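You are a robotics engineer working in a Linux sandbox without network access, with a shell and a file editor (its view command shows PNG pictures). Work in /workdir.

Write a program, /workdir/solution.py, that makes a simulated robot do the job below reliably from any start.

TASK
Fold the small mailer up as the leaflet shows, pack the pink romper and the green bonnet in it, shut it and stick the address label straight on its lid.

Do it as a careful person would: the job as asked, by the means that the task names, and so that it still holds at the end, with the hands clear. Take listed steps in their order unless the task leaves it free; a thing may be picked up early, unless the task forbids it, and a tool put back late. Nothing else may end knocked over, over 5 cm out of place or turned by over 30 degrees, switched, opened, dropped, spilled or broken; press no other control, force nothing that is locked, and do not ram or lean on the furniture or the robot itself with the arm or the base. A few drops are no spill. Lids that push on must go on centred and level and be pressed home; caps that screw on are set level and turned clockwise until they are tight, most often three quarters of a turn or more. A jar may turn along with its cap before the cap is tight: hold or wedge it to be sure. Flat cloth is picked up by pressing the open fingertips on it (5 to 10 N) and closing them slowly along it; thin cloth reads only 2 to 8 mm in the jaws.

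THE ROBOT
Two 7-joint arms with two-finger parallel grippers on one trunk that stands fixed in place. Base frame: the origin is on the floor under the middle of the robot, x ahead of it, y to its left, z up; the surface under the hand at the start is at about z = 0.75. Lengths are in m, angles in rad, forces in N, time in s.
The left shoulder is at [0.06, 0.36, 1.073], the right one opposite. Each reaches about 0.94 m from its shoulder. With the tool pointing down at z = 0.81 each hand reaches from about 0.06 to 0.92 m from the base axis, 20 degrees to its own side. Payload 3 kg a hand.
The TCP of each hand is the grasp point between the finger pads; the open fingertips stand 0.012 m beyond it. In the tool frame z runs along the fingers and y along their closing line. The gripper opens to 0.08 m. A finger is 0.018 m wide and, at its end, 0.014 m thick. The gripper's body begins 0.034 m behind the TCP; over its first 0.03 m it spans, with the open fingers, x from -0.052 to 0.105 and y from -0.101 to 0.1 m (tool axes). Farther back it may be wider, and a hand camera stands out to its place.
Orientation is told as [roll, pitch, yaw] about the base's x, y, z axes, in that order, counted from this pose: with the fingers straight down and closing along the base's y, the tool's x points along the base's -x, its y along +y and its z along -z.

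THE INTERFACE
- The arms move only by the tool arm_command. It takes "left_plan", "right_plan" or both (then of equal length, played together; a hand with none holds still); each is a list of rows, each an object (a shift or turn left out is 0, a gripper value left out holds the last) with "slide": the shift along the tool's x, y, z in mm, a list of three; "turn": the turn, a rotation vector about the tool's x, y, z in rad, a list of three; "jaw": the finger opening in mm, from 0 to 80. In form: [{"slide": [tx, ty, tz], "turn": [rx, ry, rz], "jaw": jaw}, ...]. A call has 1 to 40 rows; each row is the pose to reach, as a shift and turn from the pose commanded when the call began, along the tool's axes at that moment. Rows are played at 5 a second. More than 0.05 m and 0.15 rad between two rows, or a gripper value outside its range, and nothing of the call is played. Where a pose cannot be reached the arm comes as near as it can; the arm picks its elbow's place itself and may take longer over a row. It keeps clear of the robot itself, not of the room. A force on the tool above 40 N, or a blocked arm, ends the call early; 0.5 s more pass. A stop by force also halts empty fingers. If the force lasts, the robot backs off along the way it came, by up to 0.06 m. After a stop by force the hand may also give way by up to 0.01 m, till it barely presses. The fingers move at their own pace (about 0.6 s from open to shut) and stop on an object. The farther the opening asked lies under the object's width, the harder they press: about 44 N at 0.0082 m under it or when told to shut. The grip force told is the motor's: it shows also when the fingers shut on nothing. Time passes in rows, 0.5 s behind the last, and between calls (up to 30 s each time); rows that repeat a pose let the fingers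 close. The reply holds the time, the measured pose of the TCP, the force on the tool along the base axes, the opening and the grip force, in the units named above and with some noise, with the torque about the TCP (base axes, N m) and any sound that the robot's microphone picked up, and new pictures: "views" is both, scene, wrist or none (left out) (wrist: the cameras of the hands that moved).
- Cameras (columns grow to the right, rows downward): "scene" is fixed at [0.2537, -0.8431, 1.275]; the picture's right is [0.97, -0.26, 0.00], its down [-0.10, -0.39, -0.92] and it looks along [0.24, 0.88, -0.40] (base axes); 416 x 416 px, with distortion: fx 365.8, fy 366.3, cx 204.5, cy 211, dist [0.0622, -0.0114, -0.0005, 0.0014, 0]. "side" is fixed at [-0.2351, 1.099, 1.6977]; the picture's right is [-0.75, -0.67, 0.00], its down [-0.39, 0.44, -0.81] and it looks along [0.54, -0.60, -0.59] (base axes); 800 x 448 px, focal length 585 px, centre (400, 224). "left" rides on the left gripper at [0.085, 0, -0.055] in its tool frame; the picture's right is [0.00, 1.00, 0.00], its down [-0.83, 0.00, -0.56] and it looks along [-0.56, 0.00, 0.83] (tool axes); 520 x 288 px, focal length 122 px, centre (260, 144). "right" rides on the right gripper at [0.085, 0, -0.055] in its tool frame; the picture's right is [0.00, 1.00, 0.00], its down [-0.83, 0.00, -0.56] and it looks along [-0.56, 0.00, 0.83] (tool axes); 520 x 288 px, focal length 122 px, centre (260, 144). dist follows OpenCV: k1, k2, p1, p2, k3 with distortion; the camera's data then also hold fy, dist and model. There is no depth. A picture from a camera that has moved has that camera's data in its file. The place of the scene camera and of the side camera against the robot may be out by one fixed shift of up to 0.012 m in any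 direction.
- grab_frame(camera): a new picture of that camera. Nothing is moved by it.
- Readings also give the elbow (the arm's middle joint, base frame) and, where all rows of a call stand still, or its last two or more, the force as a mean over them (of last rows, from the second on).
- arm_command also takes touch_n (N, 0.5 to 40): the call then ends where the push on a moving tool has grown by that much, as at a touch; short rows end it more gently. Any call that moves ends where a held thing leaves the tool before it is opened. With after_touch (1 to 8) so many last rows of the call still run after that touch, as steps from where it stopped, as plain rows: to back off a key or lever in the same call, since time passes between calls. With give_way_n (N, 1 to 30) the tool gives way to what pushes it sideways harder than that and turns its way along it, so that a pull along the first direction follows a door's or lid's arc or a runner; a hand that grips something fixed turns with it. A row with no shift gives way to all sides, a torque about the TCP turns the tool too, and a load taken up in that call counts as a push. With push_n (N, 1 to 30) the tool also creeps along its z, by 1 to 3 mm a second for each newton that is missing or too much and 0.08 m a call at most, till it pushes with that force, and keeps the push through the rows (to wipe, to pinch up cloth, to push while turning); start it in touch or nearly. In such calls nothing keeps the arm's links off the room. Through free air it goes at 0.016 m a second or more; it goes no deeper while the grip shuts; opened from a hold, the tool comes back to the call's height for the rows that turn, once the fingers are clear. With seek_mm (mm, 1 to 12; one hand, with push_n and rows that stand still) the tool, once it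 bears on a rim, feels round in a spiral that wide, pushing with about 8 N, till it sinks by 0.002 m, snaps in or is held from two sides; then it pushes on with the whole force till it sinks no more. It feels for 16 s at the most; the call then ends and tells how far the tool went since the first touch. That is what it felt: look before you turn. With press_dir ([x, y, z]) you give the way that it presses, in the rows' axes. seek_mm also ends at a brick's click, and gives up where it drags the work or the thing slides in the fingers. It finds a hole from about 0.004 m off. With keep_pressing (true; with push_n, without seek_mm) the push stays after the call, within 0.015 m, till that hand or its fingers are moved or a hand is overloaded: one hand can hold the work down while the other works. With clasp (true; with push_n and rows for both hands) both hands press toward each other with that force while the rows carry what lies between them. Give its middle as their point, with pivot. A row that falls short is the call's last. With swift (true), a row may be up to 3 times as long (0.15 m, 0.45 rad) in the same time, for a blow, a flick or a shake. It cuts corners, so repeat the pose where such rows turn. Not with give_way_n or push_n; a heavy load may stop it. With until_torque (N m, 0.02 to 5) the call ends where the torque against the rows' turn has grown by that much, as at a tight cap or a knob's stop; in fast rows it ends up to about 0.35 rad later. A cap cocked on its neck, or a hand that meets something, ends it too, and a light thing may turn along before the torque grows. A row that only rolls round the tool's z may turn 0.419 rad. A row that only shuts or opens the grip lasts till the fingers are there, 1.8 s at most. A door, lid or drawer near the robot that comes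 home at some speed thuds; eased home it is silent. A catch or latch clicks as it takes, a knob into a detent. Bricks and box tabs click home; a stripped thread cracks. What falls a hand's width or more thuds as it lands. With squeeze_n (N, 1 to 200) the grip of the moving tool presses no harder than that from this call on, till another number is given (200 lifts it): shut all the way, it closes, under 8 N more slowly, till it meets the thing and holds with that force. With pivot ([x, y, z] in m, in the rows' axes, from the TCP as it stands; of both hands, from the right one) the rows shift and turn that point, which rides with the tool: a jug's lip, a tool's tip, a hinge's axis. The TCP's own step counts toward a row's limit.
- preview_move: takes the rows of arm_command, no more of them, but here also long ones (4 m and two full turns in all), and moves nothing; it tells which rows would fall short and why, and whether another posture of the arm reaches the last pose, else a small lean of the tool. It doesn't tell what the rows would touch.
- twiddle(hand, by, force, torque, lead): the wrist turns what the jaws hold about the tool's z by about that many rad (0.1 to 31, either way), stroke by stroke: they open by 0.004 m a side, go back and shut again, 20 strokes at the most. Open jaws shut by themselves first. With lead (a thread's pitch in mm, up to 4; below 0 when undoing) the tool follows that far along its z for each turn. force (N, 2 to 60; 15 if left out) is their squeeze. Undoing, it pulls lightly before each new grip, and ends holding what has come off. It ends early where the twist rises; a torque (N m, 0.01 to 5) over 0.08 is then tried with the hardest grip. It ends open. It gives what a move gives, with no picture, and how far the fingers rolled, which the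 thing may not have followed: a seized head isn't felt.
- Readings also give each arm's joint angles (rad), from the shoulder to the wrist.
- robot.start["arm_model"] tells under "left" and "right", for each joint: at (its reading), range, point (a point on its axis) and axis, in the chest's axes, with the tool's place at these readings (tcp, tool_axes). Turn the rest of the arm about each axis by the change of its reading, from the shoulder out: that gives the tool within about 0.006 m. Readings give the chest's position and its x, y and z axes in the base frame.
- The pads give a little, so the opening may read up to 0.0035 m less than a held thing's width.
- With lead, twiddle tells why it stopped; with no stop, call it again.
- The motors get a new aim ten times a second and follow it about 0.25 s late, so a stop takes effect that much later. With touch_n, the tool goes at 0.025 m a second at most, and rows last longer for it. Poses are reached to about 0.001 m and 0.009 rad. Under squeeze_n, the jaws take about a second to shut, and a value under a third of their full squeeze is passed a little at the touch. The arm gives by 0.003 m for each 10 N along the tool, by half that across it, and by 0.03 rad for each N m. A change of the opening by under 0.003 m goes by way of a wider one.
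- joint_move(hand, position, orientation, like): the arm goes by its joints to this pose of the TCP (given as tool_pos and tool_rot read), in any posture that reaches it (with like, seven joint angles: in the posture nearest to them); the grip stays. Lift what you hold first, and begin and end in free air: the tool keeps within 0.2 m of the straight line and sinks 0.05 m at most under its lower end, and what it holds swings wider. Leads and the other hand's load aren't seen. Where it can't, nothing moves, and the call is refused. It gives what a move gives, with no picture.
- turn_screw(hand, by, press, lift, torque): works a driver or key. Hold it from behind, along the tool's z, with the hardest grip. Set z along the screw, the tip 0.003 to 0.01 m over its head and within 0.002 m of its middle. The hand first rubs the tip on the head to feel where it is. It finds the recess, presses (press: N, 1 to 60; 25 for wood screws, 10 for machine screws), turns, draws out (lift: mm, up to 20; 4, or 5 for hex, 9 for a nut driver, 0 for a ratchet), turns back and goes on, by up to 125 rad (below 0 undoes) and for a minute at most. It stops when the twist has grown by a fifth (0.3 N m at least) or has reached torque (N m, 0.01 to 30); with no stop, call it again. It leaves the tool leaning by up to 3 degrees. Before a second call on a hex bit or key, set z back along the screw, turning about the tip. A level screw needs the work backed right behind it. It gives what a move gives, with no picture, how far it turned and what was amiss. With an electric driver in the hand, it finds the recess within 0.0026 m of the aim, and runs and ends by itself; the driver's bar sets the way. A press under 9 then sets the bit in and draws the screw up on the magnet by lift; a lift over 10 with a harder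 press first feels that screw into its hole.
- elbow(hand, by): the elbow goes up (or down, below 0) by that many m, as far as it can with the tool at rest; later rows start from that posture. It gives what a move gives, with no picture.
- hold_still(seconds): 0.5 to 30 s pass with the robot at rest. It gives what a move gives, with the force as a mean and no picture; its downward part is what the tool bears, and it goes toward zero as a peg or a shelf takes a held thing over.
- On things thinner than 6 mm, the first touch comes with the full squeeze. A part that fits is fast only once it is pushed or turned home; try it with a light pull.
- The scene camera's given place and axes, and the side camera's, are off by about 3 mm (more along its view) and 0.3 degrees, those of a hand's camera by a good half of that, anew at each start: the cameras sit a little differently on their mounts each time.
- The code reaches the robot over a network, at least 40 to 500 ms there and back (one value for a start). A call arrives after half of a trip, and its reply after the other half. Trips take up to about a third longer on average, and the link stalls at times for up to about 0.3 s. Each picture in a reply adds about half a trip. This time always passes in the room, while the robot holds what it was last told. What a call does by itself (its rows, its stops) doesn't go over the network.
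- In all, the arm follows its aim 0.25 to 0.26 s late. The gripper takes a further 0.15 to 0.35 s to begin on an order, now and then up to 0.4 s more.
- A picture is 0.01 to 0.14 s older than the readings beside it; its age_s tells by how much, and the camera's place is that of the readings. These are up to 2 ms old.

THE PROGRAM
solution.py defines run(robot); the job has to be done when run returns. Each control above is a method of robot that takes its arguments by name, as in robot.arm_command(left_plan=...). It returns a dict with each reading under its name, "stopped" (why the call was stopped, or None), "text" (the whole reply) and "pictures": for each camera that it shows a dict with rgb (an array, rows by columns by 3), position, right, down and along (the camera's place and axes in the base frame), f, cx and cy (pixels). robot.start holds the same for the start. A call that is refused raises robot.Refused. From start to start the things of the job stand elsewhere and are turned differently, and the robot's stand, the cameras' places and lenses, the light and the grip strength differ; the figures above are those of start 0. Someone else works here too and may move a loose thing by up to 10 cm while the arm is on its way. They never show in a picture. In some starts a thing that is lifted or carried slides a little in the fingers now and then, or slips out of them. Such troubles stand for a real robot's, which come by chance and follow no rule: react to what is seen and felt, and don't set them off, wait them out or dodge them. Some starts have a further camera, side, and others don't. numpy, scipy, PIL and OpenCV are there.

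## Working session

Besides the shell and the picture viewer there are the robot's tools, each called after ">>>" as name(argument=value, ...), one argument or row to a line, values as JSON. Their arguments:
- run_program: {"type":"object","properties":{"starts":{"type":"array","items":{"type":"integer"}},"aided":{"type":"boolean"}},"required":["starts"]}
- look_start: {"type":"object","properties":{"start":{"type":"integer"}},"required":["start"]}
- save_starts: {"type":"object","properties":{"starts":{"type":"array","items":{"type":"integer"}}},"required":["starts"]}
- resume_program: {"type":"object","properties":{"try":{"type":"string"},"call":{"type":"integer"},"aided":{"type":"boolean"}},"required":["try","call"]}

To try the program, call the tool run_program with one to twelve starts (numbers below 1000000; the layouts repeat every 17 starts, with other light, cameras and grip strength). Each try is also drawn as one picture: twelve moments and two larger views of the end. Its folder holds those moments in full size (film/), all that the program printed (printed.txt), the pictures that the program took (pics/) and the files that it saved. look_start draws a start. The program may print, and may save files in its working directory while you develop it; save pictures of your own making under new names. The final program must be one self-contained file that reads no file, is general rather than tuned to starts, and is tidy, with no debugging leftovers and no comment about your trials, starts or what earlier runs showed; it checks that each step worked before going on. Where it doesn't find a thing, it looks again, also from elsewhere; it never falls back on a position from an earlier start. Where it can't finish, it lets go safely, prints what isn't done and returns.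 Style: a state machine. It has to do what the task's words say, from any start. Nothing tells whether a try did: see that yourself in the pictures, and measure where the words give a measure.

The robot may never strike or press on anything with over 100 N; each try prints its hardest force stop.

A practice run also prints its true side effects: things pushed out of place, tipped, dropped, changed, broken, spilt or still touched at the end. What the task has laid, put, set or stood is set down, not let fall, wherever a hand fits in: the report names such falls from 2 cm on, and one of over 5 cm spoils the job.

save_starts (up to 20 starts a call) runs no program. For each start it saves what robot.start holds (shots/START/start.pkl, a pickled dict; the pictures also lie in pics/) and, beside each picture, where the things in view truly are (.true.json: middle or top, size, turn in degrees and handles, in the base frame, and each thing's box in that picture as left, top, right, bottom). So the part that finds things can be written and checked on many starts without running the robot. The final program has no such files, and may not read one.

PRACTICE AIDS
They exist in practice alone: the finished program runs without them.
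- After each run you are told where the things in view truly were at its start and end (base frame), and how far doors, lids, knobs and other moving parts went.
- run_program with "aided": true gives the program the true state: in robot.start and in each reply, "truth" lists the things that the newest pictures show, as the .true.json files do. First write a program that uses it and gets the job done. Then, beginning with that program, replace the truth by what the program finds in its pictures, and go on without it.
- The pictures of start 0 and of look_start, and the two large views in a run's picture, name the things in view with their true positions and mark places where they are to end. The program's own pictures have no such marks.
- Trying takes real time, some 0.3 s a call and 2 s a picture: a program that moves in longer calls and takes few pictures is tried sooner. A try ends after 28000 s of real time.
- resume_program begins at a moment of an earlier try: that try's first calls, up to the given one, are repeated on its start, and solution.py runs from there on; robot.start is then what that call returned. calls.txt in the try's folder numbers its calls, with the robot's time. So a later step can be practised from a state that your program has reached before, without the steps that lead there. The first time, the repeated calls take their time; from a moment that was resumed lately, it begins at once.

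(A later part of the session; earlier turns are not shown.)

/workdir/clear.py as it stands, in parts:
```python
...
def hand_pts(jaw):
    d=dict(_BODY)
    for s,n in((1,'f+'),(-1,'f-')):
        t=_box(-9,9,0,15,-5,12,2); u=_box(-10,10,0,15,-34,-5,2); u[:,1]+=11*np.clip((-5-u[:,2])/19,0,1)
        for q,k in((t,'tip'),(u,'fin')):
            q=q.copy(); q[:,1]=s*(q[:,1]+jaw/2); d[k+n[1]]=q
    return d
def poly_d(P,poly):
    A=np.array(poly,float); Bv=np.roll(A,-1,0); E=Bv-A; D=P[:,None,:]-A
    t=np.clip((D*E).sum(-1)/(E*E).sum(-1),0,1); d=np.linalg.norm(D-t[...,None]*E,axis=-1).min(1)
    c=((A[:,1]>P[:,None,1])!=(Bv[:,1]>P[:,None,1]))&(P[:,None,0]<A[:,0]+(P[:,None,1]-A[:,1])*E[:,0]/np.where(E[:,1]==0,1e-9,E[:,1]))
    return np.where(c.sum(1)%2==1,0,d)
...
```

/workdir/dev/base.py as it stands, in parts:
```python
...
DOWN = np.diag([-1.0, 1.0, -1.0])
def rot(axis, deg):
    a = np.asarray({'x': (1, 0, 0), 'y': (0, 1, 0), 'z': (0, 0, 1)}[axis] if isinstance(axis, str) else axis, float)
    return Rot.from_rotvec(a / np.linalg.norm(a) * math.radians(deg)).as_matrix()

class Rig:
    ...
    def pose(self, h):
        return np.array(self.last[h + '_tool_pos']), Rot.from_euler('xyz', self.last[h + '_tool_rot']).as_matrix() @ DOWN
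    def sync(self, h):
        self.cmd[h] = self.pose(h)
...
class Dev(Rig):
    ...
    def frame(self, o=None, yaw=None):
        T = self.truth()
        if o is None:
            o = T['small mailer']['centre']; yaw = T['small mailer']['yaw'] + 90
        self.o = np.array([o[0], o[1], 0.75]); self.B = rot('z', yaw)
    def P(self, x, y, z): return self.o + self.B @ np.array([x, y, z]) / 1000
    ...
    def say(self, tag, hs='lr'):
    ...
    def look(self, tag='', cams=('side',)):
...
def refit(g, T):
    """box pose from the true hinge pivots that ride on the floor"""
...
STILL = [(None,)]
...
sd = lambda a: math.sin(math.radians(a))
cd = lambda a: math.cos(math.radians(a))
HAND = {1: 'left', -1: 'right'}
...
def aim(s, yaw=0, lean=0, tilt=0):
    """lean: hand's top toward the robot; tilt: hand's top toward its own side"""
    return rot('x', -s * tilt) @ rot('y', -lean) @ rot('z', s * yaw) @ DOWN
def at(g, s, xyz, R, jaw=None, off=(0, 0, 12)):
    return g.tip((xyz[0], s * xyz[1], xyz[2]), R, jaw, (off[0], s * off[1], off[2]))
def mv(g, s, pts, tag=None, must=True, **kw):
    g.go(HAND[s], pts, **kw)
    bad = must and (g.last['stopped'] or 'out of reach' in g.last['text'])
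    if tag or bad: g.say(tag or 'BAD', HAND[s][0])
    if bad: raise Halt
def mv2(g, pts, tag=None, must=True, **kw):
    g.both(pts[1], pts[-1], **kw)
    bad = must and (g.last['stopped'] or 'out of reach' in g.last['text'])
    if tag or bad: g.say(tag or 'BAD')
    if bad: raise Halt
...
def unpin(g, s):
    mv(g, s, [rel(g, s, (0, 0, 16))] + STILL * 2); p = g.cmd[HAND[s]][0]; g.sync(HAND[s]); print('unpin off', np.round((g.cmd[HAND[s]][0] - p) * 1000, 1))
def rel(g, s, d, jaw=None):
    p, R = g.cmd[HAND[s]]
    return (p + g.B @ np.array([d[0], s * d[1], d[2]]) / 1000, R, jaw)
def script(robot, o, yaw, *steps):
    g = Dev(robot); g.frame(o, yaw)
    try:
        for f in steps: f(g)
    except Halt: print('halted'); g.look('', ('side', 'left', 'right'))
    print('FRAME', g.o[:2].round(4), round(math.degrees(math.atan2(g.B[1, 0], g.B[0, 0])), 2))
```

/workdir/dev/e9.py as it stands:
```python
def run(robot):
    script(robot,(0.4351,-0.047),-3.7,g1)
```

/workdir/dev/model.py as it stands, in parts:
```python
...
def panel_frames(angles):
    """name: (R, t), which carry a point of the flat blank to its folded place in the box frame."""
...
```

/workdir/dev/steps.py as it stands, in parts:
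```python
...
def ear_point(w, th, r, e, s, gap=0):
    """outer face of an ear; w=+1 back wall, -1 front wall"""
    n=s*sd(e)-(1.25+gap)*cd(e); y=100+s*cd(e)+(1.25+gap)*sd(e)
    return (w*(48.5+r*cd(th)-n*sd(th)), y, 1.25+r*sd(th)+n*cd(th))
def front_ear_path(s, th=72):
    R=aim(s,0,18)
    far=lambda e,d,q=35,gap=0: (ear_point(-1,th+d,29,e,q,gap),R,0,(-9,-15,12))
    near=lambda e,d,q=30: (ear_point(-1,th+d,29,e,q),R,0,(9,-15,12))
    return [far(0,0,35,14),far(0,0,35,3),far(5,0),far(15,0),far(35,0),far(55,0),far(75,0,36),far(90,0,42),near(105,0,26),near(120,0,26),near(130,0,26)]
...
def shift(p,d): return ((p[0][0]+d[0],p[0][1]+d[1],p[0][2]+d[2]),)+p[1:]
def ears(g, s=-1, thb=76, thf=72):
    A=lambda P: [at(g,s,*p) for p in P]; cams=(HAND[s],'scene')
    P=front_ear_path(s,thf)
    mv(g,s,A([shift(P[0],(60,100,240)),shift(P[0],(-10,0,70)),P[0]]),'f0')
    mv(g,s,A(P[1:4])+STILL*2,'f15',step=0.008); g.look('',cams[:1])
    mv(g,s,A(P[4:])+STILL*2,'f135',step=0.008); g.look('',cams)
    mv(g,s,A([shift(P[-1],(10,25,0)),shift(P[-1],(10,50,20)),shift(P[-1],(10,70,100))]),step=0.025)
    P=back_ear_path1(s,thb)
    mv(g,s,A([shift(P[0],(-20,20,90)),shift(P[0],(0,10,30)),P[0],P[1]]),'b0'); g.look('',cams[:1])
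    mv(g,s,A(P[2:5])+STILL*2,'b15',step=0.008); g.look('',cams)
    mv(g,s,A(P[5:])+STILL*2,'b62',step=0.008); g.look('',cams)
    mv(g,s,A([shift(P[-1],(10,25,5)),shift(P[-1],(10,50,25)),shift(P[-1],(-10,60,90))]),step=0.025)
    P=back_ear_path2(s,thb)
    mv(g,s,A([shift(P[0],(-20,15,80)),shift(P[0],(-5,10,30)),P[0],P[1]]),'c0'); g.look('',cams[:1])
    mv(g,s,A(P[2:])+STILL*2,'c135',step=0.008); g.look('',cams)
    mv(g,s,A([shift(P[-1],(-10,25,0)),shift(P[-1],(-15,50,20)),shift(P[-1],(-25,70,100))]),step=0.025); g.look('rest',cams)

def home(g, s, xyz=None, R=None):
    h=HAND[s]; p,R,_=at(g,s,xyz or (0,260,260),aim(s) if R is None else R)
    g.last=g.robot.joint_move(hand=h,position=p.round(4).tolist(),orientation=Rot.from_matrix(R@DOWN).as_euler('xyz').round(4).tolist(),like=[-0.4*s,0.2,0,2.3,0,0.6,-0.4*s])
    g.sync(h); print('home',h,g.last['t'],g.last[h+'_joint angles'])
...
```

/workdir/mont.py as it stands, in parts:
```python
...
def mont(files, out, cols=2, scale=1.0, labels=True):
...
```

```bash
cd /workdir && cat > dev/e10.py <<'E'
def pv(g,s,pts):
    h=HAND[s]; p0,R0=g.cmd[h]
    rows=[{'slide':(R0.T@(q-p0)*1000).round(2).tolist(),'turn':Rot.from_matrix(R0.T@R).as_rotvec().round(4).tolist(),'jaw':j} for q,R,j in pts]
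    return g.robot.preview_move(**{h+'_plan':rows})['text']
def probe(g):
    Z=130
    J=lambda: print('   ',g.last['left_joint angles'],g.last['left_elbow'],g.last['right_joint angles'],g.last['right_elbow'])
    for tilt in (0,15):
        mv2(g,{1:[at(g,1,(-48,75,38+Z),aim(1,-90,0,tilt),0)],-1:[at(g,-1,(-40,220,30+Z),aim(-1),0)]}); J()
        for X,yaw,t in ((-40,0,0),(0,0,0),(30,0,0),(0,-90,0),(0,-90,15)):
            Ys=list(range(200,-1,-10))
            txt=pv(g,-1,[at(g,-1,(X,y,30+Z),aim(-1,yaw,0,t),0) for y in Ys])
            print(tilt,X,yaw,t,txt[:260].replace('\n',' | '))
    mv(g,-1,[at(g,-1,(-40,90,30+Z),aim(-1),0)],'x',must=False,step=0.02); J()
def run(robot):
    script(robot,(0.53,-0.05),0,probe)
E
cat dev/base.py dev/steps.py dev/e10.py > solution.py
```

```text
(no output)
```

>>> run_program(
  starts=[9],
  aided=true,
)

```text
start 9: the program ran to its end; ended at 9 s after 13 calls; force stops 0; side effects: none; picture: runs/027_start9/film.png
truly, at the start (base frame, m): small mailer middle [0.488, -0.049, 0.751], turned -91.0 degrees; pink romper middle [0.526, 0.274, 0.758], turned 7.0 degrees; small mailer inside top [0.492, -0.049, 0.753], turned -91.0 degrees; green bonnet middle [0.495, 0.393, 0.759], turned 9.0 degrees; address label middle [0.458, -0.452, 0.825], turned -81.0 degrees; small mailer left inner wall middle [0.492, 0.158, 0.751], turned to -0.0 degrees (shut 90.0, open 0.0); small mailer left wall top middle [0.491, 0.123, 0.751], turned to -0.0 degrees (shut 90.0, open 0.0); small mailer left outer wall middle [0.49, 0.087, 0.751], turned to -0.0 degrees (shut 90.0, open 0.0); small mailer left back ear middle [0.57, 0.071, 0.751], turned to 0.0 degrees (shut 90.0, open 0.0); small mailer right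 back ear middle [0.565, -0.171, 0.751], turned to 0.0 degrees (shut 90.0, open 0.0); small mailer right lid wing middle [0.646, -0.167, 0.751], turned to 0.0 degrees (shut 90.0, open 0.0); small mailer left front ear middle [0.411, 0.074, 0.751], turned to -0.0 degrees (shut 90.0, open 0.0); small mailer right wall top middle [0.485, -0.221, 0.751], turned to -0.0 degrees (shut 90.0, open 0.0); small mailer right inner wall middle [0.484, -0.256, 0.751], turned to -0.0 degrees (shut 90.0, open 0.0); small mailer right outer wall middle [0.485, -0.185, 0.751], turned to -0.0 degrees (shut 90.0, open 0.0); small mailer left lid wing middle [0.65, 0.064, 0.751], turned to 0.0 degrees (shut 90.0, open 0.0)
truly, at the end (base frame, m): small mailer middle [0.488, -0.049, 0.751], turned -91.0 degrees; pink romper middle [0.526, 0.274, 0.758], turned 7.0 degrees; small mailer inside top [0.492, -0.049, 0.753], turned -91.0 degrees; green bonnet middle [0.495, 0.393, 0.759], turned 9.0 degrees; address label middle [0.458, -0.452, 0.825], turned -81.0 degrees; small mailer right outer wall middle [0.485, -0.185, 0.751], turned to -0.0 degrees (shut 90.0, open 0.0); small mailer left outer wall middle [0.49, 0.087, 0.751], turned to -0.0 degrees (shut 90.0, open 0.0); small mailer right wall top middle [0.485, -0.221, 0.751], turned to -0.0 degrees (shut 90.0, open 0.0); small mailer right back ear middle [0.565, -0.171, 0.751], turned to 0.0 degrees (shut 90.0, open 0.0); small mailer right front ear middle [0.406, -0.169, 0.751], turned to -0.0 degrees (shut 90.0, open 0.0); small mailer left front ear middle [0.411, 0.074, 0.751], turned to -0.0 degrees (shut 90.0, open 0.0); small mailer left wall top middle [0.491, 0.123, 0.751], turned to -0.0 degrees (shut 90.0, open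 0.0); small mailer left back ear middle [0.57, 0.071, 0.751], turned to 0.0 degrees (shut 90.0, open 0.0); small mailer right inner wall middle [0.484, -0.256, 0.751], turned to -0.0 degrees (shut 90.0, open 0.0); small mailer front wall middle [0.407, -0.047, 0.751], turned to 0.0 degrees (shut 90.0, open 0.0); small mailer back wall middle [0.569, -0.05, 0.751], turned to -0.0 degrees (shut 90.0, open 0.0)
truly, parts that move: small mailer left inner wall turns from 90 (shut) to 0 (open) degrees: -0 at the start, -0 to -0 on the way, -0 at the end; small mailer left wall top turns from 90 (shut) to 0 (open) degrees: -0 at the start, -0 to -0 on the way, -0 at the end; small mailer left outer wall turns from 90 (shut) to 0 (open) degrees: -0 at the start, -0 to -0 on the way, -0 at the end; small mailer left back ear turns from 90 (shut) to 0 (open) degrees: 0 at the start, 0 to 0 on the way, 0 at the end; small mailer right back ear turns from 90 (shut) to 0 (open) degrees: 0 at the start, 0 to 0 on the way, 0 at the end; small mailer right lid wing turns from 90 (shut) to 0 (open) degrees: 0 at the start, 0 to 0 on the way, 0 at the end; small mailer left front ear turns from 90 (shut) to 0 (open) degrees: -0 at the start, -0 to -0 on the way, -0 at the end; small mailer right wall top turns from 90 (shut) to 0 (open) degrees: -0 at the start, -0 to -0 on the way, -0 at the end
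    [0.358, 0.18, 0.314, 2.248, -0.084, 0.723, -0.845] [0.1739, 0.2895, 1.3688] [0.145, -0.068, 0.061, 2.588, 0.007, 0.623, 0.199] [0.1195, -0.3477, 1.395]
0 -40 0 0 right hand would fall short: row 20, 21 (row 20: the arm would meet the other arm; short by 0.009 m and 0.0 rad; no clear posture reaches the last pose from here; it does with the tool turned by [0.262, 0.0, 0.0] rad about the base axes)
0 0 0 0 right hand would fall short: row 21 (row 21: the arm would meet the other arm; short by 0.009 m and 0.0 rad; no clear posture reaches the last pose from here; it does with the tool turned by [0.192, 0.192, 0.0] rad about the base axes)
0 30 0 0 every row is in reach
0 0 -90 0 right hand would fall short: row 21 (row 21: the arm would meet the other arm; short by 0.009 m and 0.0 rad; no clear posture reaches the last pose from here; it does with the tool turned by [0.192, 0.192, 0.0] rad about the base axes)
0 0 -90 15 every row is in reach
    [0.248, 0.136, 0.393, 2.363, 0.323, 0.517, -1.211] [0.1667, 0.3001, 1.3765] [0.145, -0.068, 0.061, 2.588, 0.007, 0.623, 0.199] [0.1195, -0.3477, 1.395]
15 -40 0 0 every row is in reach
15 0 0 0 every row is in reach
15 30 0 0 every row is in reach
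15 0 -90 0 every row is in reach
15 0 -90 15 every row is in reach
x t=8 r(-40.4 -89.2 160.3) F(-0.7 0.1 0.4) w0.0 g27
    [0.248, 0.136, 0.393, 2.363, 0.319, 0.518, -1.21] [0.1667, 0.3001, 1.3765] [0.274, 0.047, 0.199, 2.443, -0.017, 0.653, 0.487] [0.1491, -0.3149, 1.3831]
FRAME [ 0.53 -0.05] 0.0
```

```bash
cd /workdir
python3 - <<'E'
s=open('/workdir/dev/steps.py').read()
a=s.index('def home')
s=s[:a]+'''def home(g, s, p=None, R=None):
    h=HAND[s]; R=aim(s) if R is None else R; p=np.array(p or (0.52,0.22*s,1.02))
    g.last=g.robot.joint_move(hand=h,position=p.round(4).tolist(),orientation=Rot.from_matrix(R@DOWN).as_euler('xyz').round(4).tolist(),like=[0.15,0.05,0.15,2.25,0,0.85,0.3])
    g.sync(h); print('home',h,g.last['t'],g.last[h+'_joint angles'])
def joints(g): print('   ',g.last['left_joint angles'],g.last['right_joint angles'])
def wall_grip(g, s, th, r=38, y=70, tilt=10, jaw=None, d=(0,0,0)):
    R=rot('y',th-90)@aim(s,-90,0,tilt)
    return at(g,s,(-48.5-r*cd(th)+d[0],y+(r-38)*math.tan(math.radians(tilt))+d[1],1.25+r*sd(th)+d[2]),R,jaw)
def grip(g, s, th=78, y=70):
    mv(g,s,[at(g,s,(-80,y+20,170),aim(s,-90),36),wall_grip(g,s,th,75,y,d=(-5,0,0))]); mv(g,s,[wall_grip(g,s,th,38,y,d=(-4,0,0))]+STILL,step=0.015)
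    mv(g,s,[(None,None,0)]); mv(g,s,[wall_grip(g,s,th,38,y)]+STILL,'gripped')
def seat(g, s, th=78, y=70):
    mv(g,s,[wall_grip(g,s,th,38,y,d=(0,0,-4))]+STILL*2,'pressed',step=0.002)
def release(g, s, th=78, y=70):
    mv(g,s,[wall_grip(g,s,th,38,y),(None,None,30)]); mv(g,s,[wall_grip(g,s,th,80,y),wall_grip(g,s,th,150,y)],step=0.03)
def g1(g):
    unpin(g,1); mv(g,1,[rel(g,1,(0,20,150))]); home(g,1); home(g,-1); refit(g,g.look('',('left','scene')))
    grip(g,1); g.frame((0.545,-0.04),0); mv(g,1,[rel(g,1,(0,0,2)),wall_grip(g,1,78,d=(0,0,2))],step=0.02); seat(g,1); joints(g)
    refit(g,g.look('',('left','scene')))
    ears(g,-1,76,78); g.say('end'); joints(g)
'''
s=s.replace("R=aim(s,0,18)\n    far","R=aim(s,0,8)\n    far").replace("shift(P[0],(60,100,240)),","shift(P[0],(-10,60,200)),")
s=s.replace("'f0')","'f0'); joints(g)").replace("'b0');","'b0'); joints(g);").replace("'c0');","'c0'); joints(g);")
open('/workdir/dev/steps.py','w').write(s)
E
cat dev/base.py dev/steps.py dev/e9.py > solution.py
```

```text
(no output)
```

>>> resume_program(
  try="024_start9",
  call=54,
  aided=true,
)

```text
start 9: the program ran to its end; ended at 141 s after 38 calls; force stops 0; side effects: order box front is still touched; picture: runs/028_start9/film.png
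truly, at the start (base frame, m): small mailer middle [0.488, -0.049, 0.751], turned -91.0 degrees; pink romper middle [0.526, 0.274, 0.758], turned 7.0 degrees; small mailer inside top [0.492, -0.049, 0.753], turned -91.0 degrees; green bonnet middle [0.495, 0.393, 0.759], turned 9.0 degrees; address label middle [0.458, -0.452, 0.825], turned -81.0 degrees; small mailer left inner wall middle [0.492, 0.158, 0.751], turned to -0.0 degrees (shut 90.0, open 0.0); small mailer left wall top middle [0.491, 0.123, 0.751], turned to -0.0 degrees (shut 90.0, open 0.0); small mailer left outer wall middle [0.49, 0.087, 0.751], turned to -0.0 degrees (shut 90.0, open 0.0); small mailer left back ear middle [0.57, 0.071, 0.751], turned to 0.0 degrees (shut 90.0, open 0.0); small mailer right back ear middle [0.565, -0.171, 0.751], turned to 0.0 degrees (shut 90.0, open 0.0); small mailer right lid wing middle [0.646, -0.167, 0.751], turned to 0.0 degrees (shut 90.0, open 0.0); small mailer left front ear middle [0.411, 0.074, 0.751], turned to -0.0 degrees (shut 90.0, open 0.0); small mailer right wall top middle [0.485, -0.221, 0.751], turned to -0.0 degrees (shut 90.0, open 0.0); small mailer right inner wall middle [0.484, -0.256, 0.751], turned to -0.0 degrees (shut 90.0, open 0.0); small mailer right outer wall middle [0.485, -0.185, 0.751], turned to -0.0 degrees (shut 90.0, open 0.0); small mailer left lid wing middle [0.65, 0.064, 0.751], turned to 0.0 degrees (shut 90.0, open 0.0)
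truly, at the end (base frame, m): small mailer middle [0.548, -0.038, 0.751], turned -89.0 degrees; small mailer inside top [0.552, -0.038, 0.753], turned -89.0 degrees; green bonnet middle [0.495, 0.393, 0.759], turned 9.0 degrees; address label middle [0.458, -0.452, 0.825], turned -81.0 degrees; small mailer left front ear middle [0.49, 0.082, 0.782], turned to -1.0 degrees (shut 90.0, open 0.0); small mailer front wall middle [0.493, -0.039, 0.783], turned to 77.2 degrees (shut 90.0, open 0.0); small mailer left outer wall middle [0.546, 0.098, 0.752], turned to 0.7 degrees (shut 90.0, open 0.0); small mailer left wall top middle [0.545, 0.134, 0.752], turned to -0.5 degrees (shut 90.0, open 0.0); small mailer left back ear middle [0.607, 0.084, 0.78], turned to -1.1 degrees (shut 90.0, open 0.0); small mailer right lid wing middle [0.638, -0.151, 0.856], turned to 14.7 degrees (shut 90.0, open 0.0); small mailer back wall middle [0.61, -0.037, 0.781], turned to 66.2 degrees (shut 90.0, open 0.0); small mailer right inner wall middle [0.552, -0.245, 0.752], turned to 0.0 degrees (shut 90.0, open 0.0); small mailer right wall top middle [0.552, -0.21, 0.752], turned to -0.0 degrees (shut 90.0, open 0.0); small mailer right front ear middle [0.515, -0.144, 0.786], turned to 74.5 degrees (shut 90.0, open 0.0); small mailer right back ear middle [0.595, -0.148, 0.787], turned to 57.6 degrees (shut 90.0, open 0.0); small mailer left inner wall middle [0.544, 0.169, 0.753], turned to 0.5 degrees (shut 90.0, open 0.0)
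truly, parts that move: small mailer left inner wall turns from 90 (shut) to 0 (open) degrees: -0 at the start, -0 to 0.7 on the way, 0.5 at the end; small mailer left wall top turns from 90 (shut) to 0 (open) degrees: -0 at the start, -0.6 to -0 on the way, -0.5 at the end; small mailer left outer wall turns from 90 (shut) to 0 (open) degrees: -0 at the start, -0 to 0.8 on the way, 0.7 at the end; small mailer left back ear turns from 90 (shut) to 0 (open) degrees: 0 at the start, -1.2 to 0 on the way, -1.1 at the end; small mailer right back ear turns from 90 (shut) to 0 (open) degrees: 0 at the start, -1.2 to 109.4 on the way, 57.6 at the end; small mailer right lid wing turns from 90 (shut) to 0 (open) degrees: 0 at the start, 0 to 14.7 on the way, 14.7 at the end; small mailer left front ear turns from 90 (shut) to 0 (open) degrees: -0 at the start, -1.1 to -0 on the way, -1 at the end; small mailer right wall top turns from 90 (shut) to 0 (open) degrees: -0 at the start, -0 to -0 on the way, -0 at the end
unpin off [-0.3  0.7 -6.8]
home left 91.1 [0.187, -0.138, 0.106, 2.368, 0.023, 0.908, 0.276]
home right 93.1 [0.169, -0.136, 0.122, 2.367, 0.024, 0.911, 0.274]
  LOOK  lbe=-1 l=1 rbe=-1 rfe=-1 tf=2 box[-0.0, -0.0, 1.0] yaw-4 tilt0
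  frame 0.4349 -0.0465 -3.7 n=4
gripped t=102 l(-57.5 70.7 38.7) F(0.0 -1.7 1.2) w2.8 g39
pressed t=106 l(-57.0 70.8 38.8) F(-3.4 0.6 10.5) w2.8 g39
    [0.452, 0.457, 0.12, 2.388, -0.48, 0.037, -0.555] [0.169, -0.136, 0.122, 2.367, 0.024, 0.911, 0.274]
  LOOK  bw=72 fw=78 lbe=-1 lfe=-1 l=1 rfe=-1 box[0.0, 0.0, 2.0] yaw0 tilt0
  frame 0.5446 -0.0401 0.2 n=6
f0 t=108 r(-78.9 -149.6 24.2) F(0.6 -0.1 -0.3) w0.0 g19
    [0.45, 0.459, 0.12, 2.388, -0.48, 0.037, -0.557] [0.288, 0.337, 0.016, 2.608, -0.599, 0.082, 0.895]
f15 t=110 r(-56.1 -150.1 30.3) F(-1.1 -1.1 -0.6) w0.0 g19
  LOOK  bw=72 fw=78 lbe=-1 lfe=-1 rbe=-1 rfe=12 box[2.0, 1.0, 2.0] yaw1 tilt0
f135 t=114 r(-25.7 -99.9 34.8) F(0.9 -1.5 0.4) w0.0 g19
  LOOK  bw=72 fw=78 lbe=-1 lfe=-1 rbe=-1 rfe=140 box[2.0, 1.0, 2.0] yaw1 tilt0
b0 t=121 r(27.4 -143.6 17.6) F(0.7 -0.3 0.0) w79.4 g0
    [0.45, 0.461, 0.119, 2.388, -0.48, 0.028, -0.557] [-0.134, 0.567, 0.389, 2.218, 0.855, 0.428, 0.962]
  LOOK  bw=72 fw=78 lbe=-1 lfe=-1 rbe=-1 rfe=74 box[1.0, 0.0, 2.0] yaw0 tilt0
b15 t=124 r(-4.3 -142.9 20.9) F(0.6 -0.7 0.2) w79.5 g0
  LOOK  bw=85 fw=78 lbe=-1 lfe=-1 rbe=25 rfe=74 box[1.0, 0.0, 2.0] yaw0 tilt0
b62 t=126 r(-22.8 -132.9 24.4) F(2.0 -0.4 -0.5) w79.5 g0
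  LOOK  bw=84 fw=78 lbe=-1 lfe=-1 rbe=55 rfe=74 box[0.0, 0.0, 2.0] yaw0 tilt0
c0 t=133 r(60.1 -182.8 37.5) F(0.8 0.1 0.1) w60.6 g0
    [0.457, 0.459, 0.112, 2.386, -0.482, 0.033, -0.553] [0.155, 0.489, 0.03, 2.293, -0.567, 0.122, 0.733]
  LOOK  bw=76 fw=78 lbe=-1 lfe=-1 rbe=27 rfe=74 box[1.0, 0.0, 2.0] yaw0 tilt0
c135 t=137 r(31.9 -129.6 36.5) F(-0.0 -1.3 1.2) w60.4 g0
  LOOK  bw=66 fw=77 lbe=-1 lfe=-1 low=1 rbe=109 rfe=74 rlw=15 box[5.0, 4.0, 1.0] yaw3 tilt0
  LOOK rest bw=66 fw=77 lbe=-1 lfe=-1 low=1 rbe=58 rfe=74 rlw=15 box[3.0, 2.0, 1.0] yaw1 tilt0
end t=140 l(-54.5 72.2 38.3) F(1.1 3.7 8.4) w2.9 g39 r(6.8 -199.2 135.6) F(0.0 0.0 -0.8) w60.6 g0
    [0.454, 0.461, 0.112, 2.389, -0.48, 0.023, -0.552] [0.03, 0.113, 0.183, 2.543, -0.326, 0.244, 0.513]
FRAME [ 0.5446 -0.0401] 0.21
```

```bash
cd /workdir && ls runs/028_start9/pics/*.png | tail -8; python3 -c "
from mont import mont
import glob,cv2
f=sorted(glob.glob('runs/028_start9/pics/*scene.png'))[-3:]
g=sorted(glob.glob('runs/028_start9/pics/*right.png'))[-2:]
mont([cv2.resize(cv2.imread(x)[120:330,100:310],None,fx=2,fy=2,interpolation=cv2.INTER_CUBIC) for x in f]+[cv2.imread(x) for x in g],'v/a.png',3,1)"; tail -8 runs/028_start9/calls.txt | tr '\n' ';'; cat mont.py
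```

```text
runs/028_start9/pics/101_scene.png
runs/028_start9/pics/103_right.png
runs/028_start9/pics/104_scene.png
runs/028_start9/pics/107_right.png
runs/028_start9/pics/110_right.png
runs/028_start9/pics/111_scene.png
runs/028_start9/pics/113_right.png
runs/028_start9/pics/114_scene.png
85 133.3 s arm_command;86 133.6 s grab_frame;87 137.4 s arm_command;88 137.6 s grab_frame;89 138.0 s grab_frame;90 140.4 s arm_command;91 140.6 s grab_frame;92 140.9 s grab_frame;import sys, cv2, numpy as np
def mont(files, out, cols=2, scale=1.0, labels=True):
    ims=[cv2.imread(f) if isinstance(f,str) else f for f in files]
    ims=[cv2.resize(i,None,fx=scale,fy=scale,interpolation=cv2.INTER_CUBIC if scale>1 else cv2.INTER_AREA) for i in ims]
    h=max(i.shape[0] for i in ims); w=max(i.shape[1] for i in ims)
    rows=(len(ims)+cols-1)//cols
    M=np.zeros((rows*h,cols*w,3),np.uint8)
    for k,i in enumerate(ims):
        r,c=divmod(k,cols); M[r*h:r*h+i.shape[0],c*w:c*w+i.shape[1]]=i
        if labels and isinstance(files[k],str):
            cv2.putText(M,'/'.join(files[k].split('/')[-3:]),(c*w+4,r*h+14),0,0.45,(0,0,255),1)
    cv2.imwrite(out,M)
if __name__=='__main__':
    mont(sys.argv[4:],sys.argv[1],int(sys.argv[2]),float(sys.argv[3]))
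```

View /workdir/v/a.png

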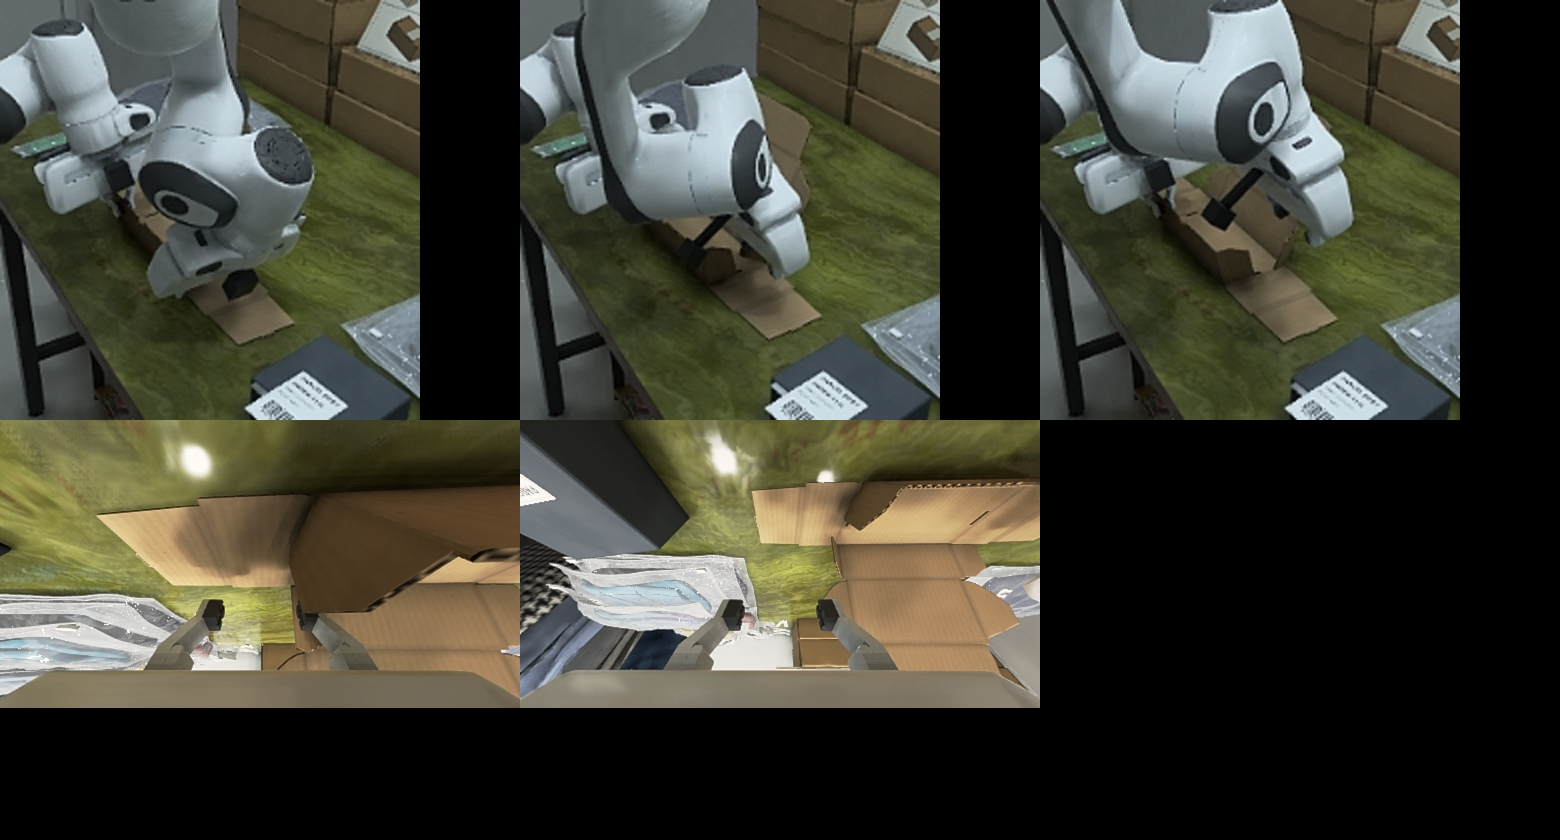

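```bash
cd /workdir
cat > t4.py <<'E'
exec(open('ik.py').read()); exec(open('dev/steps.py').read())
import itertools
rng=np.random.default_rng(0)
def pts(jaw):
    d=hand_pts(jaw); return {k:(v[rng.permutation(len(v))[:(500 if k=='palm' else 120)]]) for k,v in d.items()}
H={j:pts(j) for j in (0,40,80)}
def dist(W,F,names):
    best=30
    for pn in names:
        Rp,t=F[pn]; L=(W-t)@Rp; dz=np.maximum(0,np.abs(L[:,2]-1.25)-1.25); m=dz<best
        if m.any(): best=min(best,np.hypot(poly_d(L[m,:2],PANELS[pn][3]),dz[m]).min())
    return best
s=-1
ST=[(0,0,36),(15,14,36),(35,12,36),(55,9,36),(75,3,36),(95,-2,32),(115,-5,28),(130,-8,26)]
res={}
for yaw,tilt,lean,jaw in itertools.product((-30,0,20,45,70,90,110),(0,15,30,42),(-10,0,12),(0,40,80)):
    R=aim(s,yaw,lean,tilt); h=H[jaw]; row=[]
    C=np.array([[x,y*(jaw/2+t),12] for x in(-9,9) for y in(-1,1) for t in(1,15)]) 
    body=np.vstack([v for k,v in h.items() if k[:3] not in('tip','fin')]); fin=np.vstack([v for k,v in h.items() if k[:3] in('tip','fin')])
    for e,d,q in ST:
        th=73+d; P=np.array(ear_point(1,th,27,e,q)); P[1]*=s; n=np.array(ear_point(1,th,27,e,q,1)); n[1]*=s; n-=P
        u=np.array(ear_point(1,th,27,e,q+1)); u[1]*=s; u-=P
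        best=-1
        for side in ((1,-1) if jaw else (0,)):
            Cs=C[C[:,1]*side>=0]; c=Cs[np.argmin((Cs@R.T)@n+0.05*(Cs@R.T)@u)]
            Wb=(body-c)@R.T+P; Wf=(fin-c)@R.T+P; W=np.vstack([Wb,Wf]); m=30
            for dth in (-5,7):
                F=panel_frames({'front':78,'back':th+dth,'right front ear':74,'right back ear':e})
                m=min(m,dist(W,F,('lid','right wing','tuck')))
            F=panel_frames({'front':78,'back':th,'right front ear':74,'right back ear':e})
            m=min(m,dist(W,F,('front','right front ear')),dist(Wb,F,('back','right back ear')),dist(Wf,F,('back',))+6,W[:,2].min()-2.5)
            Rp,t=F['right back ear']; L=(Wf-t)@Rp; k=(L[:,2]>0.5)&(L[:,2]<2.5+1)
            if k.any() and poly_d(L[k,:2],PANELS['right back ear'][3]).min()==0 and L[k][poly_d(L[k,:2],PANELS['right back ear'][3])==0][:,2].max()>1.5: m=min(m,-0.5) if e<50 else m-3
            m=min(m,np.hypot(np.maximum(0,W[:,1]+280),np.maximum(0,W[:,2]-77)).min()+3)
            best=max(best,m)
        row.append(best)
    res[(yaw,tilt,lean,jaw)]=row
for name,sl in (('all',slice(0,8)),('0-55',slice(0,4)),('0-75',slice(0,5)),('35-130',slice(2,8)),('55-130',slice(3,8)),('75-130',slice(4,8))):
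    print(name)
    for k in sorted(res,key=lambda k:-min(res[k][sl]))[:5]: print('  ',k,np.round(res[k]).astype(int))
pickle.dump(res,open('v/res.pkl','wb'))
E
time python3 t4.py
```

```text
all
   (-30, 30, -10, 0) [0 0 0 0 0 0 0 0]
   (-30, 42, -10, 40) [0 0 0 0 0 0 0 0]
   (-30, 42, -10, 80) [0 0 0 0 0 6 4 2]
   (0, 30, -10, 0) [0 0 0 0 0 0 0 0]
   (0, 30, -10, 80) [0 0 0 0 0 0 0 0]
0-55
   (90, 42, -10, 40) [3 3 3 3 3 0 0 0]
   (90, 42, -10, 80) [3 3 3 3 5 0 0 0]
   (70, 42, -10, 80) [2 3 3 3 0 0 0 0]
   (70, 42, -10, 40) [3 3 3 2 0 0 0 0]
   (90, 30, -10, 40) [5 5 1 1 0 0 0 0]
0-75
   (90, 42, -10, 40) [3 3 3 3 3 0 0 0]
   (90, 42, -10, 80) [3 3 3 3 5 0 0 0]
   (90, 42, 0, 80) [1 3 3 3 6 0 1 0]
   (-30, 30, -10, 0) [0 0 0 0 0 0 0 0]
   (-30, 42, -10, 40) [0 0 0 0 0 0 0 0]
35-130
   (-30, 30, 12, 40) [ 0  0  3  0 15 15 17 15]
   (-30, 0, -10, 40) [0 0 0 0 0 0 0 0]
   (-30, 0, -10, 80) [0 0 0 0 0 0 0 0]
   (-30, 15, -10, 0) [0 0 0 0 0 0 0 0]
   (-30, 15, -10, 40) [0 0 0 0 0 0 0 0]
55-130
   (0, 15, 12, 80) [ 0  0  0  2  3 11  9  8]
   (0, 30, 12, 0) [0 0 0 3 1 8 4 1]
   (0, 15, 12, 40) [ 0  0  0  6  0 10  8  6]
   (-30, 30, 12, 40) [ 0  0  3  0 15 15 17 15]
   (0, 0, 12, 80) [ 0  0  0  3  0 10  7  6]
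75-130
   (-30, 30, 12, 80) [ 0  0  0  0 15 15 18 18]
   (-30, 30, 12, 40) [ 0  0  3  0 15 15 17 15]
   (-30, 42, 12, 80) [ 0  0  0  0 18 14 13 17]
   (-30, 15, 12, 80) [ 0  0  0  0 12 17 16 12]
   (-30, 15, 12, 40) [ 0  0  0  0 15 17 16 12]
real	0m14.147s
user	0m14.021s
sys	0m0.102s
```

```bash
cd /workdir && python3 - <<'E'
s=open('t4.py').read()
a=s.index("            Rp,t=F['right back ear']"); b=s.index("            m=min(m,np.hypot(np.max")
s=s[:a]+s[b:]
s=s.replace("dist(Wb,F,('back','right back ear')),dist(Wf,F,('back',))+6,","dist(Wb,F,('back','right back ear'))+4,")
s=s.replace("(-30,0,20,45,70,90,110),(0,15,30,42),(-10,0,12)","(-60,-45,-30,-15,0,45,70,90,110),(0,15,30,42),(-10,0,12,22)").replace("+280","+290")
open('t4.py','w').write(s)
E
time python3 t4.py
```

```text
all
   (-30, 30, 22, 40) [ 3  3  3  3  8  6  8 12]
   (-45, 30, 22, 80) [6 3 4 3 7 1 1 2]
   (-60, 0, -10, 0) [0 0 0 0 0 0 0 0]
   (-60, 0, -10, 40) [0 0 0 0 0 0 0 0]
   (-60, 0, -10, 80) [0 0 0 0 0 0 0 0]
0-55
   (90, 30, 12, 40) [ 7  9 10  4  0  0  0  0]
   (90, 30, 0, 80) [15 15 10  3  0  0  0  0]
   (-45, 30, 22, 80) [6 3 4 3 7 1 1 2]
   (-30, 30, 22, 40) [ 3  3  3  3  8  6  8 12]
   (90, 42, -10, 40) [3 3 3 8 3 0 0 0]
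0-75
   (-45, 30, 22, 80) [6 3 4 3 7 1 1 2]
   (-30, 30, 22, 40) [ 3  3  3  3  8  6  8 12]
   (90, 42, -10, 40) [3 3 3 8 3 0 0 0]
   (90, 42, -10, 80) [3 3 3 6 5 0 0 0]
   (90, 42, 0, 80) [3 3 4 7 6 0 1 0]
35-130
   (-30, 15, 22, 80) [ 3  0  4 11  4  5  8  8]
   (0, 0, 22, 80) [ 0  0  3 11  8 13 14 17]
   (-30, 30, 22, 40) [ 3  3  3  3  8  6  8 12]
   (-15, 15, 22, 80) [ 1  0  3  3 12 10 13 10]
   (0, 15, 22, 40) [ 0  0  3 11  3 10 12  7]
55-130
   (0, 0, 22, 80) [ 0  0  3 11  8 13 14 17]
   (-45, 42, 0, 80) [ 0  0  0  7  7 12 12 11]
   (-30, 30, 22, 80) [ 0  0  0 11  5  6 10 15]
   (-30, 15, 22, 80) [ 3  0  4 11  4  5  8  8]
   (-30, 42, 22, 80) [ 0  0  0 11  9  4  6 10]
75-130
   (-30, 30, 12, 80) [ 0  0  0  0 15 15 18 18]
   (-30, 30, 12, 40) [ 0  0  3  0 15 15 17 15]
   (-15, 15, 12, 80) [ 0  0  0  3 16 19 18 14]
   (-30, 42, 12, 80) [ 0  0  0  0 18 14 13 17]
   (-30, 15, 12, 80) [ 0  0  0  0 12 17 16 12]
real	0m22.582s
user	0m22.644s
sys	0m0.064s
```

```bash
cd /workdir && cat >> dev/steps.py <<'E'

def rolled(g, a, pose, deg, y):
    """pose turned about the line Y=y on the table, so that the side away from hand a rises"""
    Q=g.B@rot('x',-a*deg)@g.B.T; c=g.P(0,a*y,0)
    return (c+Q@(pose[0]-c),Q@pose[1],pose[2])
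def flap(g, s=-1, th=78):
    a=-s; cams=(HAND[s],'scene')
    def edge(al,d,yaw,tilt,dy=0,r=135.5,X=0):
        R=aim(s,yaw,0,tilt); c=(9*sd(yaw)**0.5 if yaw>0 else 0,-15*cd(yaw)**0.5,12-d)
        return at(g,s,(X,103.3+r*cd(al)+1.25*sd(al)+dy,1.25+r*sd(al)),R,0,c)
    held=wall_grip(g,a,th)
    mv2(g,{a:[held,rolled(g,a,held,4,238),rolled(g,a,held,8.5,238)],s:[at(g,s,(0,250,170),aim(s,90,0,22),0)]},step=0.01)
    mv(g,s,[at(g,s,(0,246,100),aim(s,90,0,22),0,(9,0,-2)),at(g,s,(0,246,70),aim(s,90,0,22),0,(9,0,-2))]+STILL,'out'); g.look('',cams)
    mv(g,s,[at(g,s,(0,233,70),aim(s,90,0,22),0,(9,0,-2))],step=0.006)
    mv2(g,{a:[rolled(g,a,held,6,238),rolled(g,a,held,4,238),rolled(g,a,held,2,238),held,wall_grip(g,a,th,d=(0,0,-4))]+STILL*2,
           s:[at(g,s,(0,y,70),aim(s,90,0,22),0,(9,0,-2)) for y in (232,229,224,218,217)]},'down',step=0.006); g.look('',cams); joints(g)
    mv(g,s,[edge(al,14,90,22) for al in (36,44,52,60)]+STILL*2,'f60',step=0.012); g.look('',cams)
    mv(g,s,[edge(64,14,60,15),edge(68,14,30,7),edge(72,14,0,0),edge(80,14,0,0),edge(90,14,0,0)]+STILL*2,'f90',step=0.012); g.look('',cams); joints(g)
def tuckin(g, s=-1):
    cams=(HAND[s],'scene')
    P=lambda yi,z,jaw: at(g,s,(0,yi+jaw/2,z),aim(s),jaw)
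    mv(g,s,[P(135,121,20),P(135,121,44),P(135,121,70)]+STILL*2+[P(121,120,70)],step=0.008)
    mv(g,s,[P(100,118,70),P(77,108,70)]+STILL*2,'i45',step=0.01); g.look('',cams)
    mv(g,s,[P(60,92,70),P(52,70,70)]+STILL*2,'i90',step=0.01); g.look('',cams)
    mv(g,s,[P(52,55,70),P(52,55,60)]+STILL*2+[P(54,40,60),P(54,40,54)]+STILL*2+[P(60,27,47)]+STILL*2,'i135',step=0.008); g.look('',cams)
    for j in (34,22,14):
        mv(g,s,[P(106-j,27,j)]+STILL*3,'j%d'%j,step=0.004); g.look('',cams[:1])
    mv(g,s,[at(g,s,(0,99.8,27),aim(s),0)]+STILL*3,'shut',step=0.004); g.look('',cams)
    mv(g,s,[(None,None,30)]); mv(g,s,[rel(g,s,(0,0,50)),rel(g,s,(0,60,130))],step=0.02); g.look('rest',cams)
E
cat > dev/e9.py <<'E'
def run(robot):
    script(robot,(0.546,-0.039),0.5,resync,flap,tuckin)
def resync(g):
    g.jaw['left']=0; g.cmd['left']=(g.cmd['left'][0]+[0,0,-0.003],g.cmd['left'][1])
E
cat dev/base.py dev/steps.py dev/e9.py > solution.py
```

```text
(no output)
```

>>> resume_program(
  try="028_start9",
  call=92,
  aided=true,
)

```text
start 9: the program ran to its end; ended at 186 s after 37 calls; force stops 0; side effects: order box front is still touched; picture: runs/029_start9/film.png
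truly, at the start (base frame, m): small mailer middle [0.488, -0.049, 0.751], turned -91.0 degrees; pink romper middle [0.526, 0.274, 0.758], turned 7.0 degrees; small mailer inside top [0.492, -0.049, 0.753], turned -91.0 degrees; green bonnet middle [0.495, 0.393, 0.759], turned 9.0 degrees; address label middle [0.458, -0.452, 0.825], turned -81.0 degrees; small mailer left inner wall middle [0.492, 0.158, 0.751], turned to -0.0 degrees (shut 90.0, open 0.0); small mailer left wall top middle [0.491, 0.123, 0.751], turned to -0.0 degrees (shut 90.0, open 0.0); small mailer left outer wall middle [0.49, 0.087, 0.751], turned to -0.0 degrees (shut 90.0, open 0.0); small mailer left back ear middle [0.57, 0.071, 0.751], turned to 0.0 degrees (shut 90.0, open 0.0); small mailer right back ear middle [0.565, -0.171, 0.751], turned to 0.0 degrees (shut 90.0, open 0.0); small mailer right lid wing middle [0.646, -0.167, 0.751], turned to 0.0 degrees (shut 90.0, open 0.0); small mailer left front ear middle [0.411, 0.074, 0.751], turned to -0.0 degrees (shut 90.0, open 0.0); small mailer right wall top middle [0.485, -0.221, 0.751], turned to -0.0 degrees (shut 90.0, open 0.0); small mailer right inner wall middle [0.484, -0.256, 0.751], turned to -0.0 degrees (shut 90.0, open 0.0); small mailer right outer wall middle [0.485, -0.185, 0.751], turned to -0.0 degrees (shut 90.0, open 0.0); small mailer left lid wing middle [0.65, 0.064, 0.751], turned to 0.0 degrees (shut 90.0, open 0.0)
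truly, at the end (base frame, m): small mailer middle [0.545, -0.041, 0.752], turned -90.0 degrees; pink romper middle [0.526, 0.274, 0.758], turned 7.0 degrees; small mailer inside top [0.549, -0.041, 0.753], turned -90.0 degrees; green bonnet middle [0.495, 0.393, 0.759], turned 9.0 degrees; address label middle [0.458, -0.452, 0.825], turned -81.0 degrees; small mailer left front ear middle [0.489, 0.079, 0.782], turned to -0.9 degrees (shut 90.0, open 0.0); small mailer front wall middle [0.49, -0.042, 0.783], turned to 77.4 degrees (shut 90.0, open 0.0); small mailer left outer wall middle [0.544, 0.095, 0.752], turned to 0.6 degrees (shut 90.0, open 0.0); small mailer right lid wing middle [0.634, -0.156, 0.856], turned to 14.7 degrees (shut 90.0, open 0.0); small mailer left wall top middle [0.544, 0.13, 0.752], turned to 1.2 degrees (shut 90.0, open 0.0); small mailer left back ear middle [0.606, 0.08, 0.78], turned to -1.0 degrees (shut 90.0, open 0.0); small mailer back wall middle [0.607, -0.041, 0.781], turned to 66.3 degrees (shut 90.0, open 0.0); small mailer right back ear middle [0.591, -0.152, 0.787], turned to 57.5 degrees (shut 90.0, open 0.0); small mailer right front ear middle [0.511, -0.147, 0.786], turned to 74.4 degrees (shut 90.0, open 0.0); small mailer left inner wall middle [0.544, 0.165, 0.754], turned to 1.2 degrees (shut 90.0, open 0.0); small mailer left lid wing middle [0.638, 0.075, 0.854], turned to 0.0 degrees (shut 90.0, open 0.0)
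truly, parts that move: small mailer left inner wall turns from 90 (shut) to 0 (open) degrees: -0 at the start, -0 to 2 on the way, 1.2 at the end; small mailer left wall top turns from 90 (shut) to 0 (open) degrees: -0 at the start, -0.6 to 2.4 on the way, 1.2 at the end; small mailer left outer wall turns from 90 (shut) to 0 (open) degrees: -0 at the start, -0 to 2.7 on the way, 0.6 at the end; small mailer left back ear turns from 90 (shut) to 0 (open) degrees: 0 at the start, -1.2 to 0 on the way, -1 at the end; small mailer right back ear turns from 90 (shut) to 0 (open) degrees: 0 at the start, -1.2 to 109.4 on the way, 57.5 at the end; small mailer right lid wing turns from 90 (shut) to 0 (open) degrees: 0 at the start, 0 to 14.7 on the way, 14.7 at the end; small mailer left front ear turns from 90 (shut) to 0 (open) degrees: -0 at the start, -1.1 to -0 on the way, -0.9 at the end; small mailer right wall top turns from 90 (shut) to 0 (open) degrees: -0 at the start, -0 to 6.7 on the way, 4.7 at the end
out t=146 r(0.3 -248.9 55.5) F(0.1 -0.2 -0.5) w0.1 g21
  LOOK  bw=66 fw=71 lbe=-1 lfe=-1 liw=2 low=3 lwt=2 rbe=58 rfe=74 box[-2.0, 0.0, 27.0] yaw0 tilt11
down t=151 l(-57.5 68.6 38.5) F(-2.1 0.0 10.7) w3.2 g39 r(0.4 -220.5 54.8) F(0.0 0.3 0.4) w0.1 g21
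  LOOK  bw=66 fw=78 lbe=-1 lfe=-1 lwt=1 rbe=58 rfe=74 riw=3 row=1 rwt=5 box[-1.0, -2.0, 1.0] yaw1 tilt0
    [0.428, 0.464, 0.141, 2.391, -0.468, 0.019, -0.572] [-0.096, 0.36, 0.241, 2.375, 0.698, 0.471, 1.052]
f60 t=154 r(0.5 -176.1 103.6) F(-0.0 -0.7 -0.4) w0.1 g21
  LOOK  fw=78 lbe=-1 lfe=-1 lwt=1 rbe=58 rfe=74 riw=3 rlw=15 row=1 rwt=5 box[-1.0, -2.0, 2.0] yaw1 tilt0
f90 t=159 r(-0.0 -120.0 123.3) F(-0.3 -0.2 0.3) w0.1 g21
  LOOK  bw=66 fw=78 lbe=-1 lfe=-1 lwt=1 rbe=58 rfe=74 rlw=15 row=1 rwt=5 box[-1.0, -2.0, 2.0] yaw1 tilt0
    [0.436, 0.463, 0.134, 2.389, -0.469, 0.023, -0.567] [0.122, 0.241, 0.265, 2.304, -0.115, 0.609, 0.464]
i45 t=165 r(0.1 -113.0 109.0) F(-0.1 0.3 -0.9) w70.3 g0
  LOOK  bw=66 fw=78 lbe=-1 lfe=-1 lwt=1 rbe=58 rfe=74 rlw=15 row=1 rwt=5 box[-1.0, -2.0, 1.0] yaw1 tilt0
i90 t=168 r(-0.0 -87.7 70.7) F(-0.4 0.4 0.1) w70.3 g0
  LOOK  bw=66 fw=77 lfe=-1 lwt=1 rbe=58 rfe=74 rlw=15 row=1 rwt=5 box[-1.0, -2.0, 1.0] yaw0 tilt0
i135 t=172 r(0.7 -84.3 28.1) F(-0.7 0.4 -0.4) w47.5 g0
  LOOK  bw=66 fw=78 lfe=-1 lwt=1 rbe=58 rfe=74 riw=3 rlw=15 row=1 rwt=5 box[-1.0, -2.0, 1.0] yaw0 tilt0
j34 t=174 r(0.9 -89.4 28.6) F(0.3 -0.2 -0.2) w34.5 g0
  LOOK  bw=66 fw=78 lfe=-1 lwt=1 rbe=58 rfe=74 riw=3 rlw=15 row=1 rwt=5 box[-1.0, -2.0, 2.0] yaw0 tilt0
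j22 t=176 r(0.0 -95.7 27.7) F(0.5 -0.4 0.1) w22.8 g0
  LOOK  bw=66 fw=77 lfe=-1 lwt=1 rbe=58 rfe=74 riw=3 rlw=15 row=1 rwt=5 box[-1.0, -2.0, 2.0] yaw0 tilt0
j14 t=178 r(0.5 -99.6 28.1) F(0.2 0.2 0.4) w14.3 g0
  LOOK  bw=66 fw=77 lfe=-1 lwt=1 rbe=58 rfe=74 riw=3 rlw=15 row=1 rwt=5 box[-1.0, -2.0, 2.0] yaw0 tilt0
shut t=181 r(0.6 -100.7 27.9) F(-0.2 -0.4 0.7) w0.0 g27
  LOOK  bw=66 fw=77 lfe=-1 lwt=1 rbe=58 rfe=74 riw=3 rlw=15 row=1 rwt=5 box[-1.0, -2.0, 2.0] yaw0 tilt0
  LOOK rest bw=66 fw=77 lbe=-1 lfe=-1 liw=1 lwt=1 rbe=58 rfe=74 rlw=15 box[-1.0, -2.0, 2.0] yaw0 tilt0
FRAME [ 0.546 -0.039] 0.5
```

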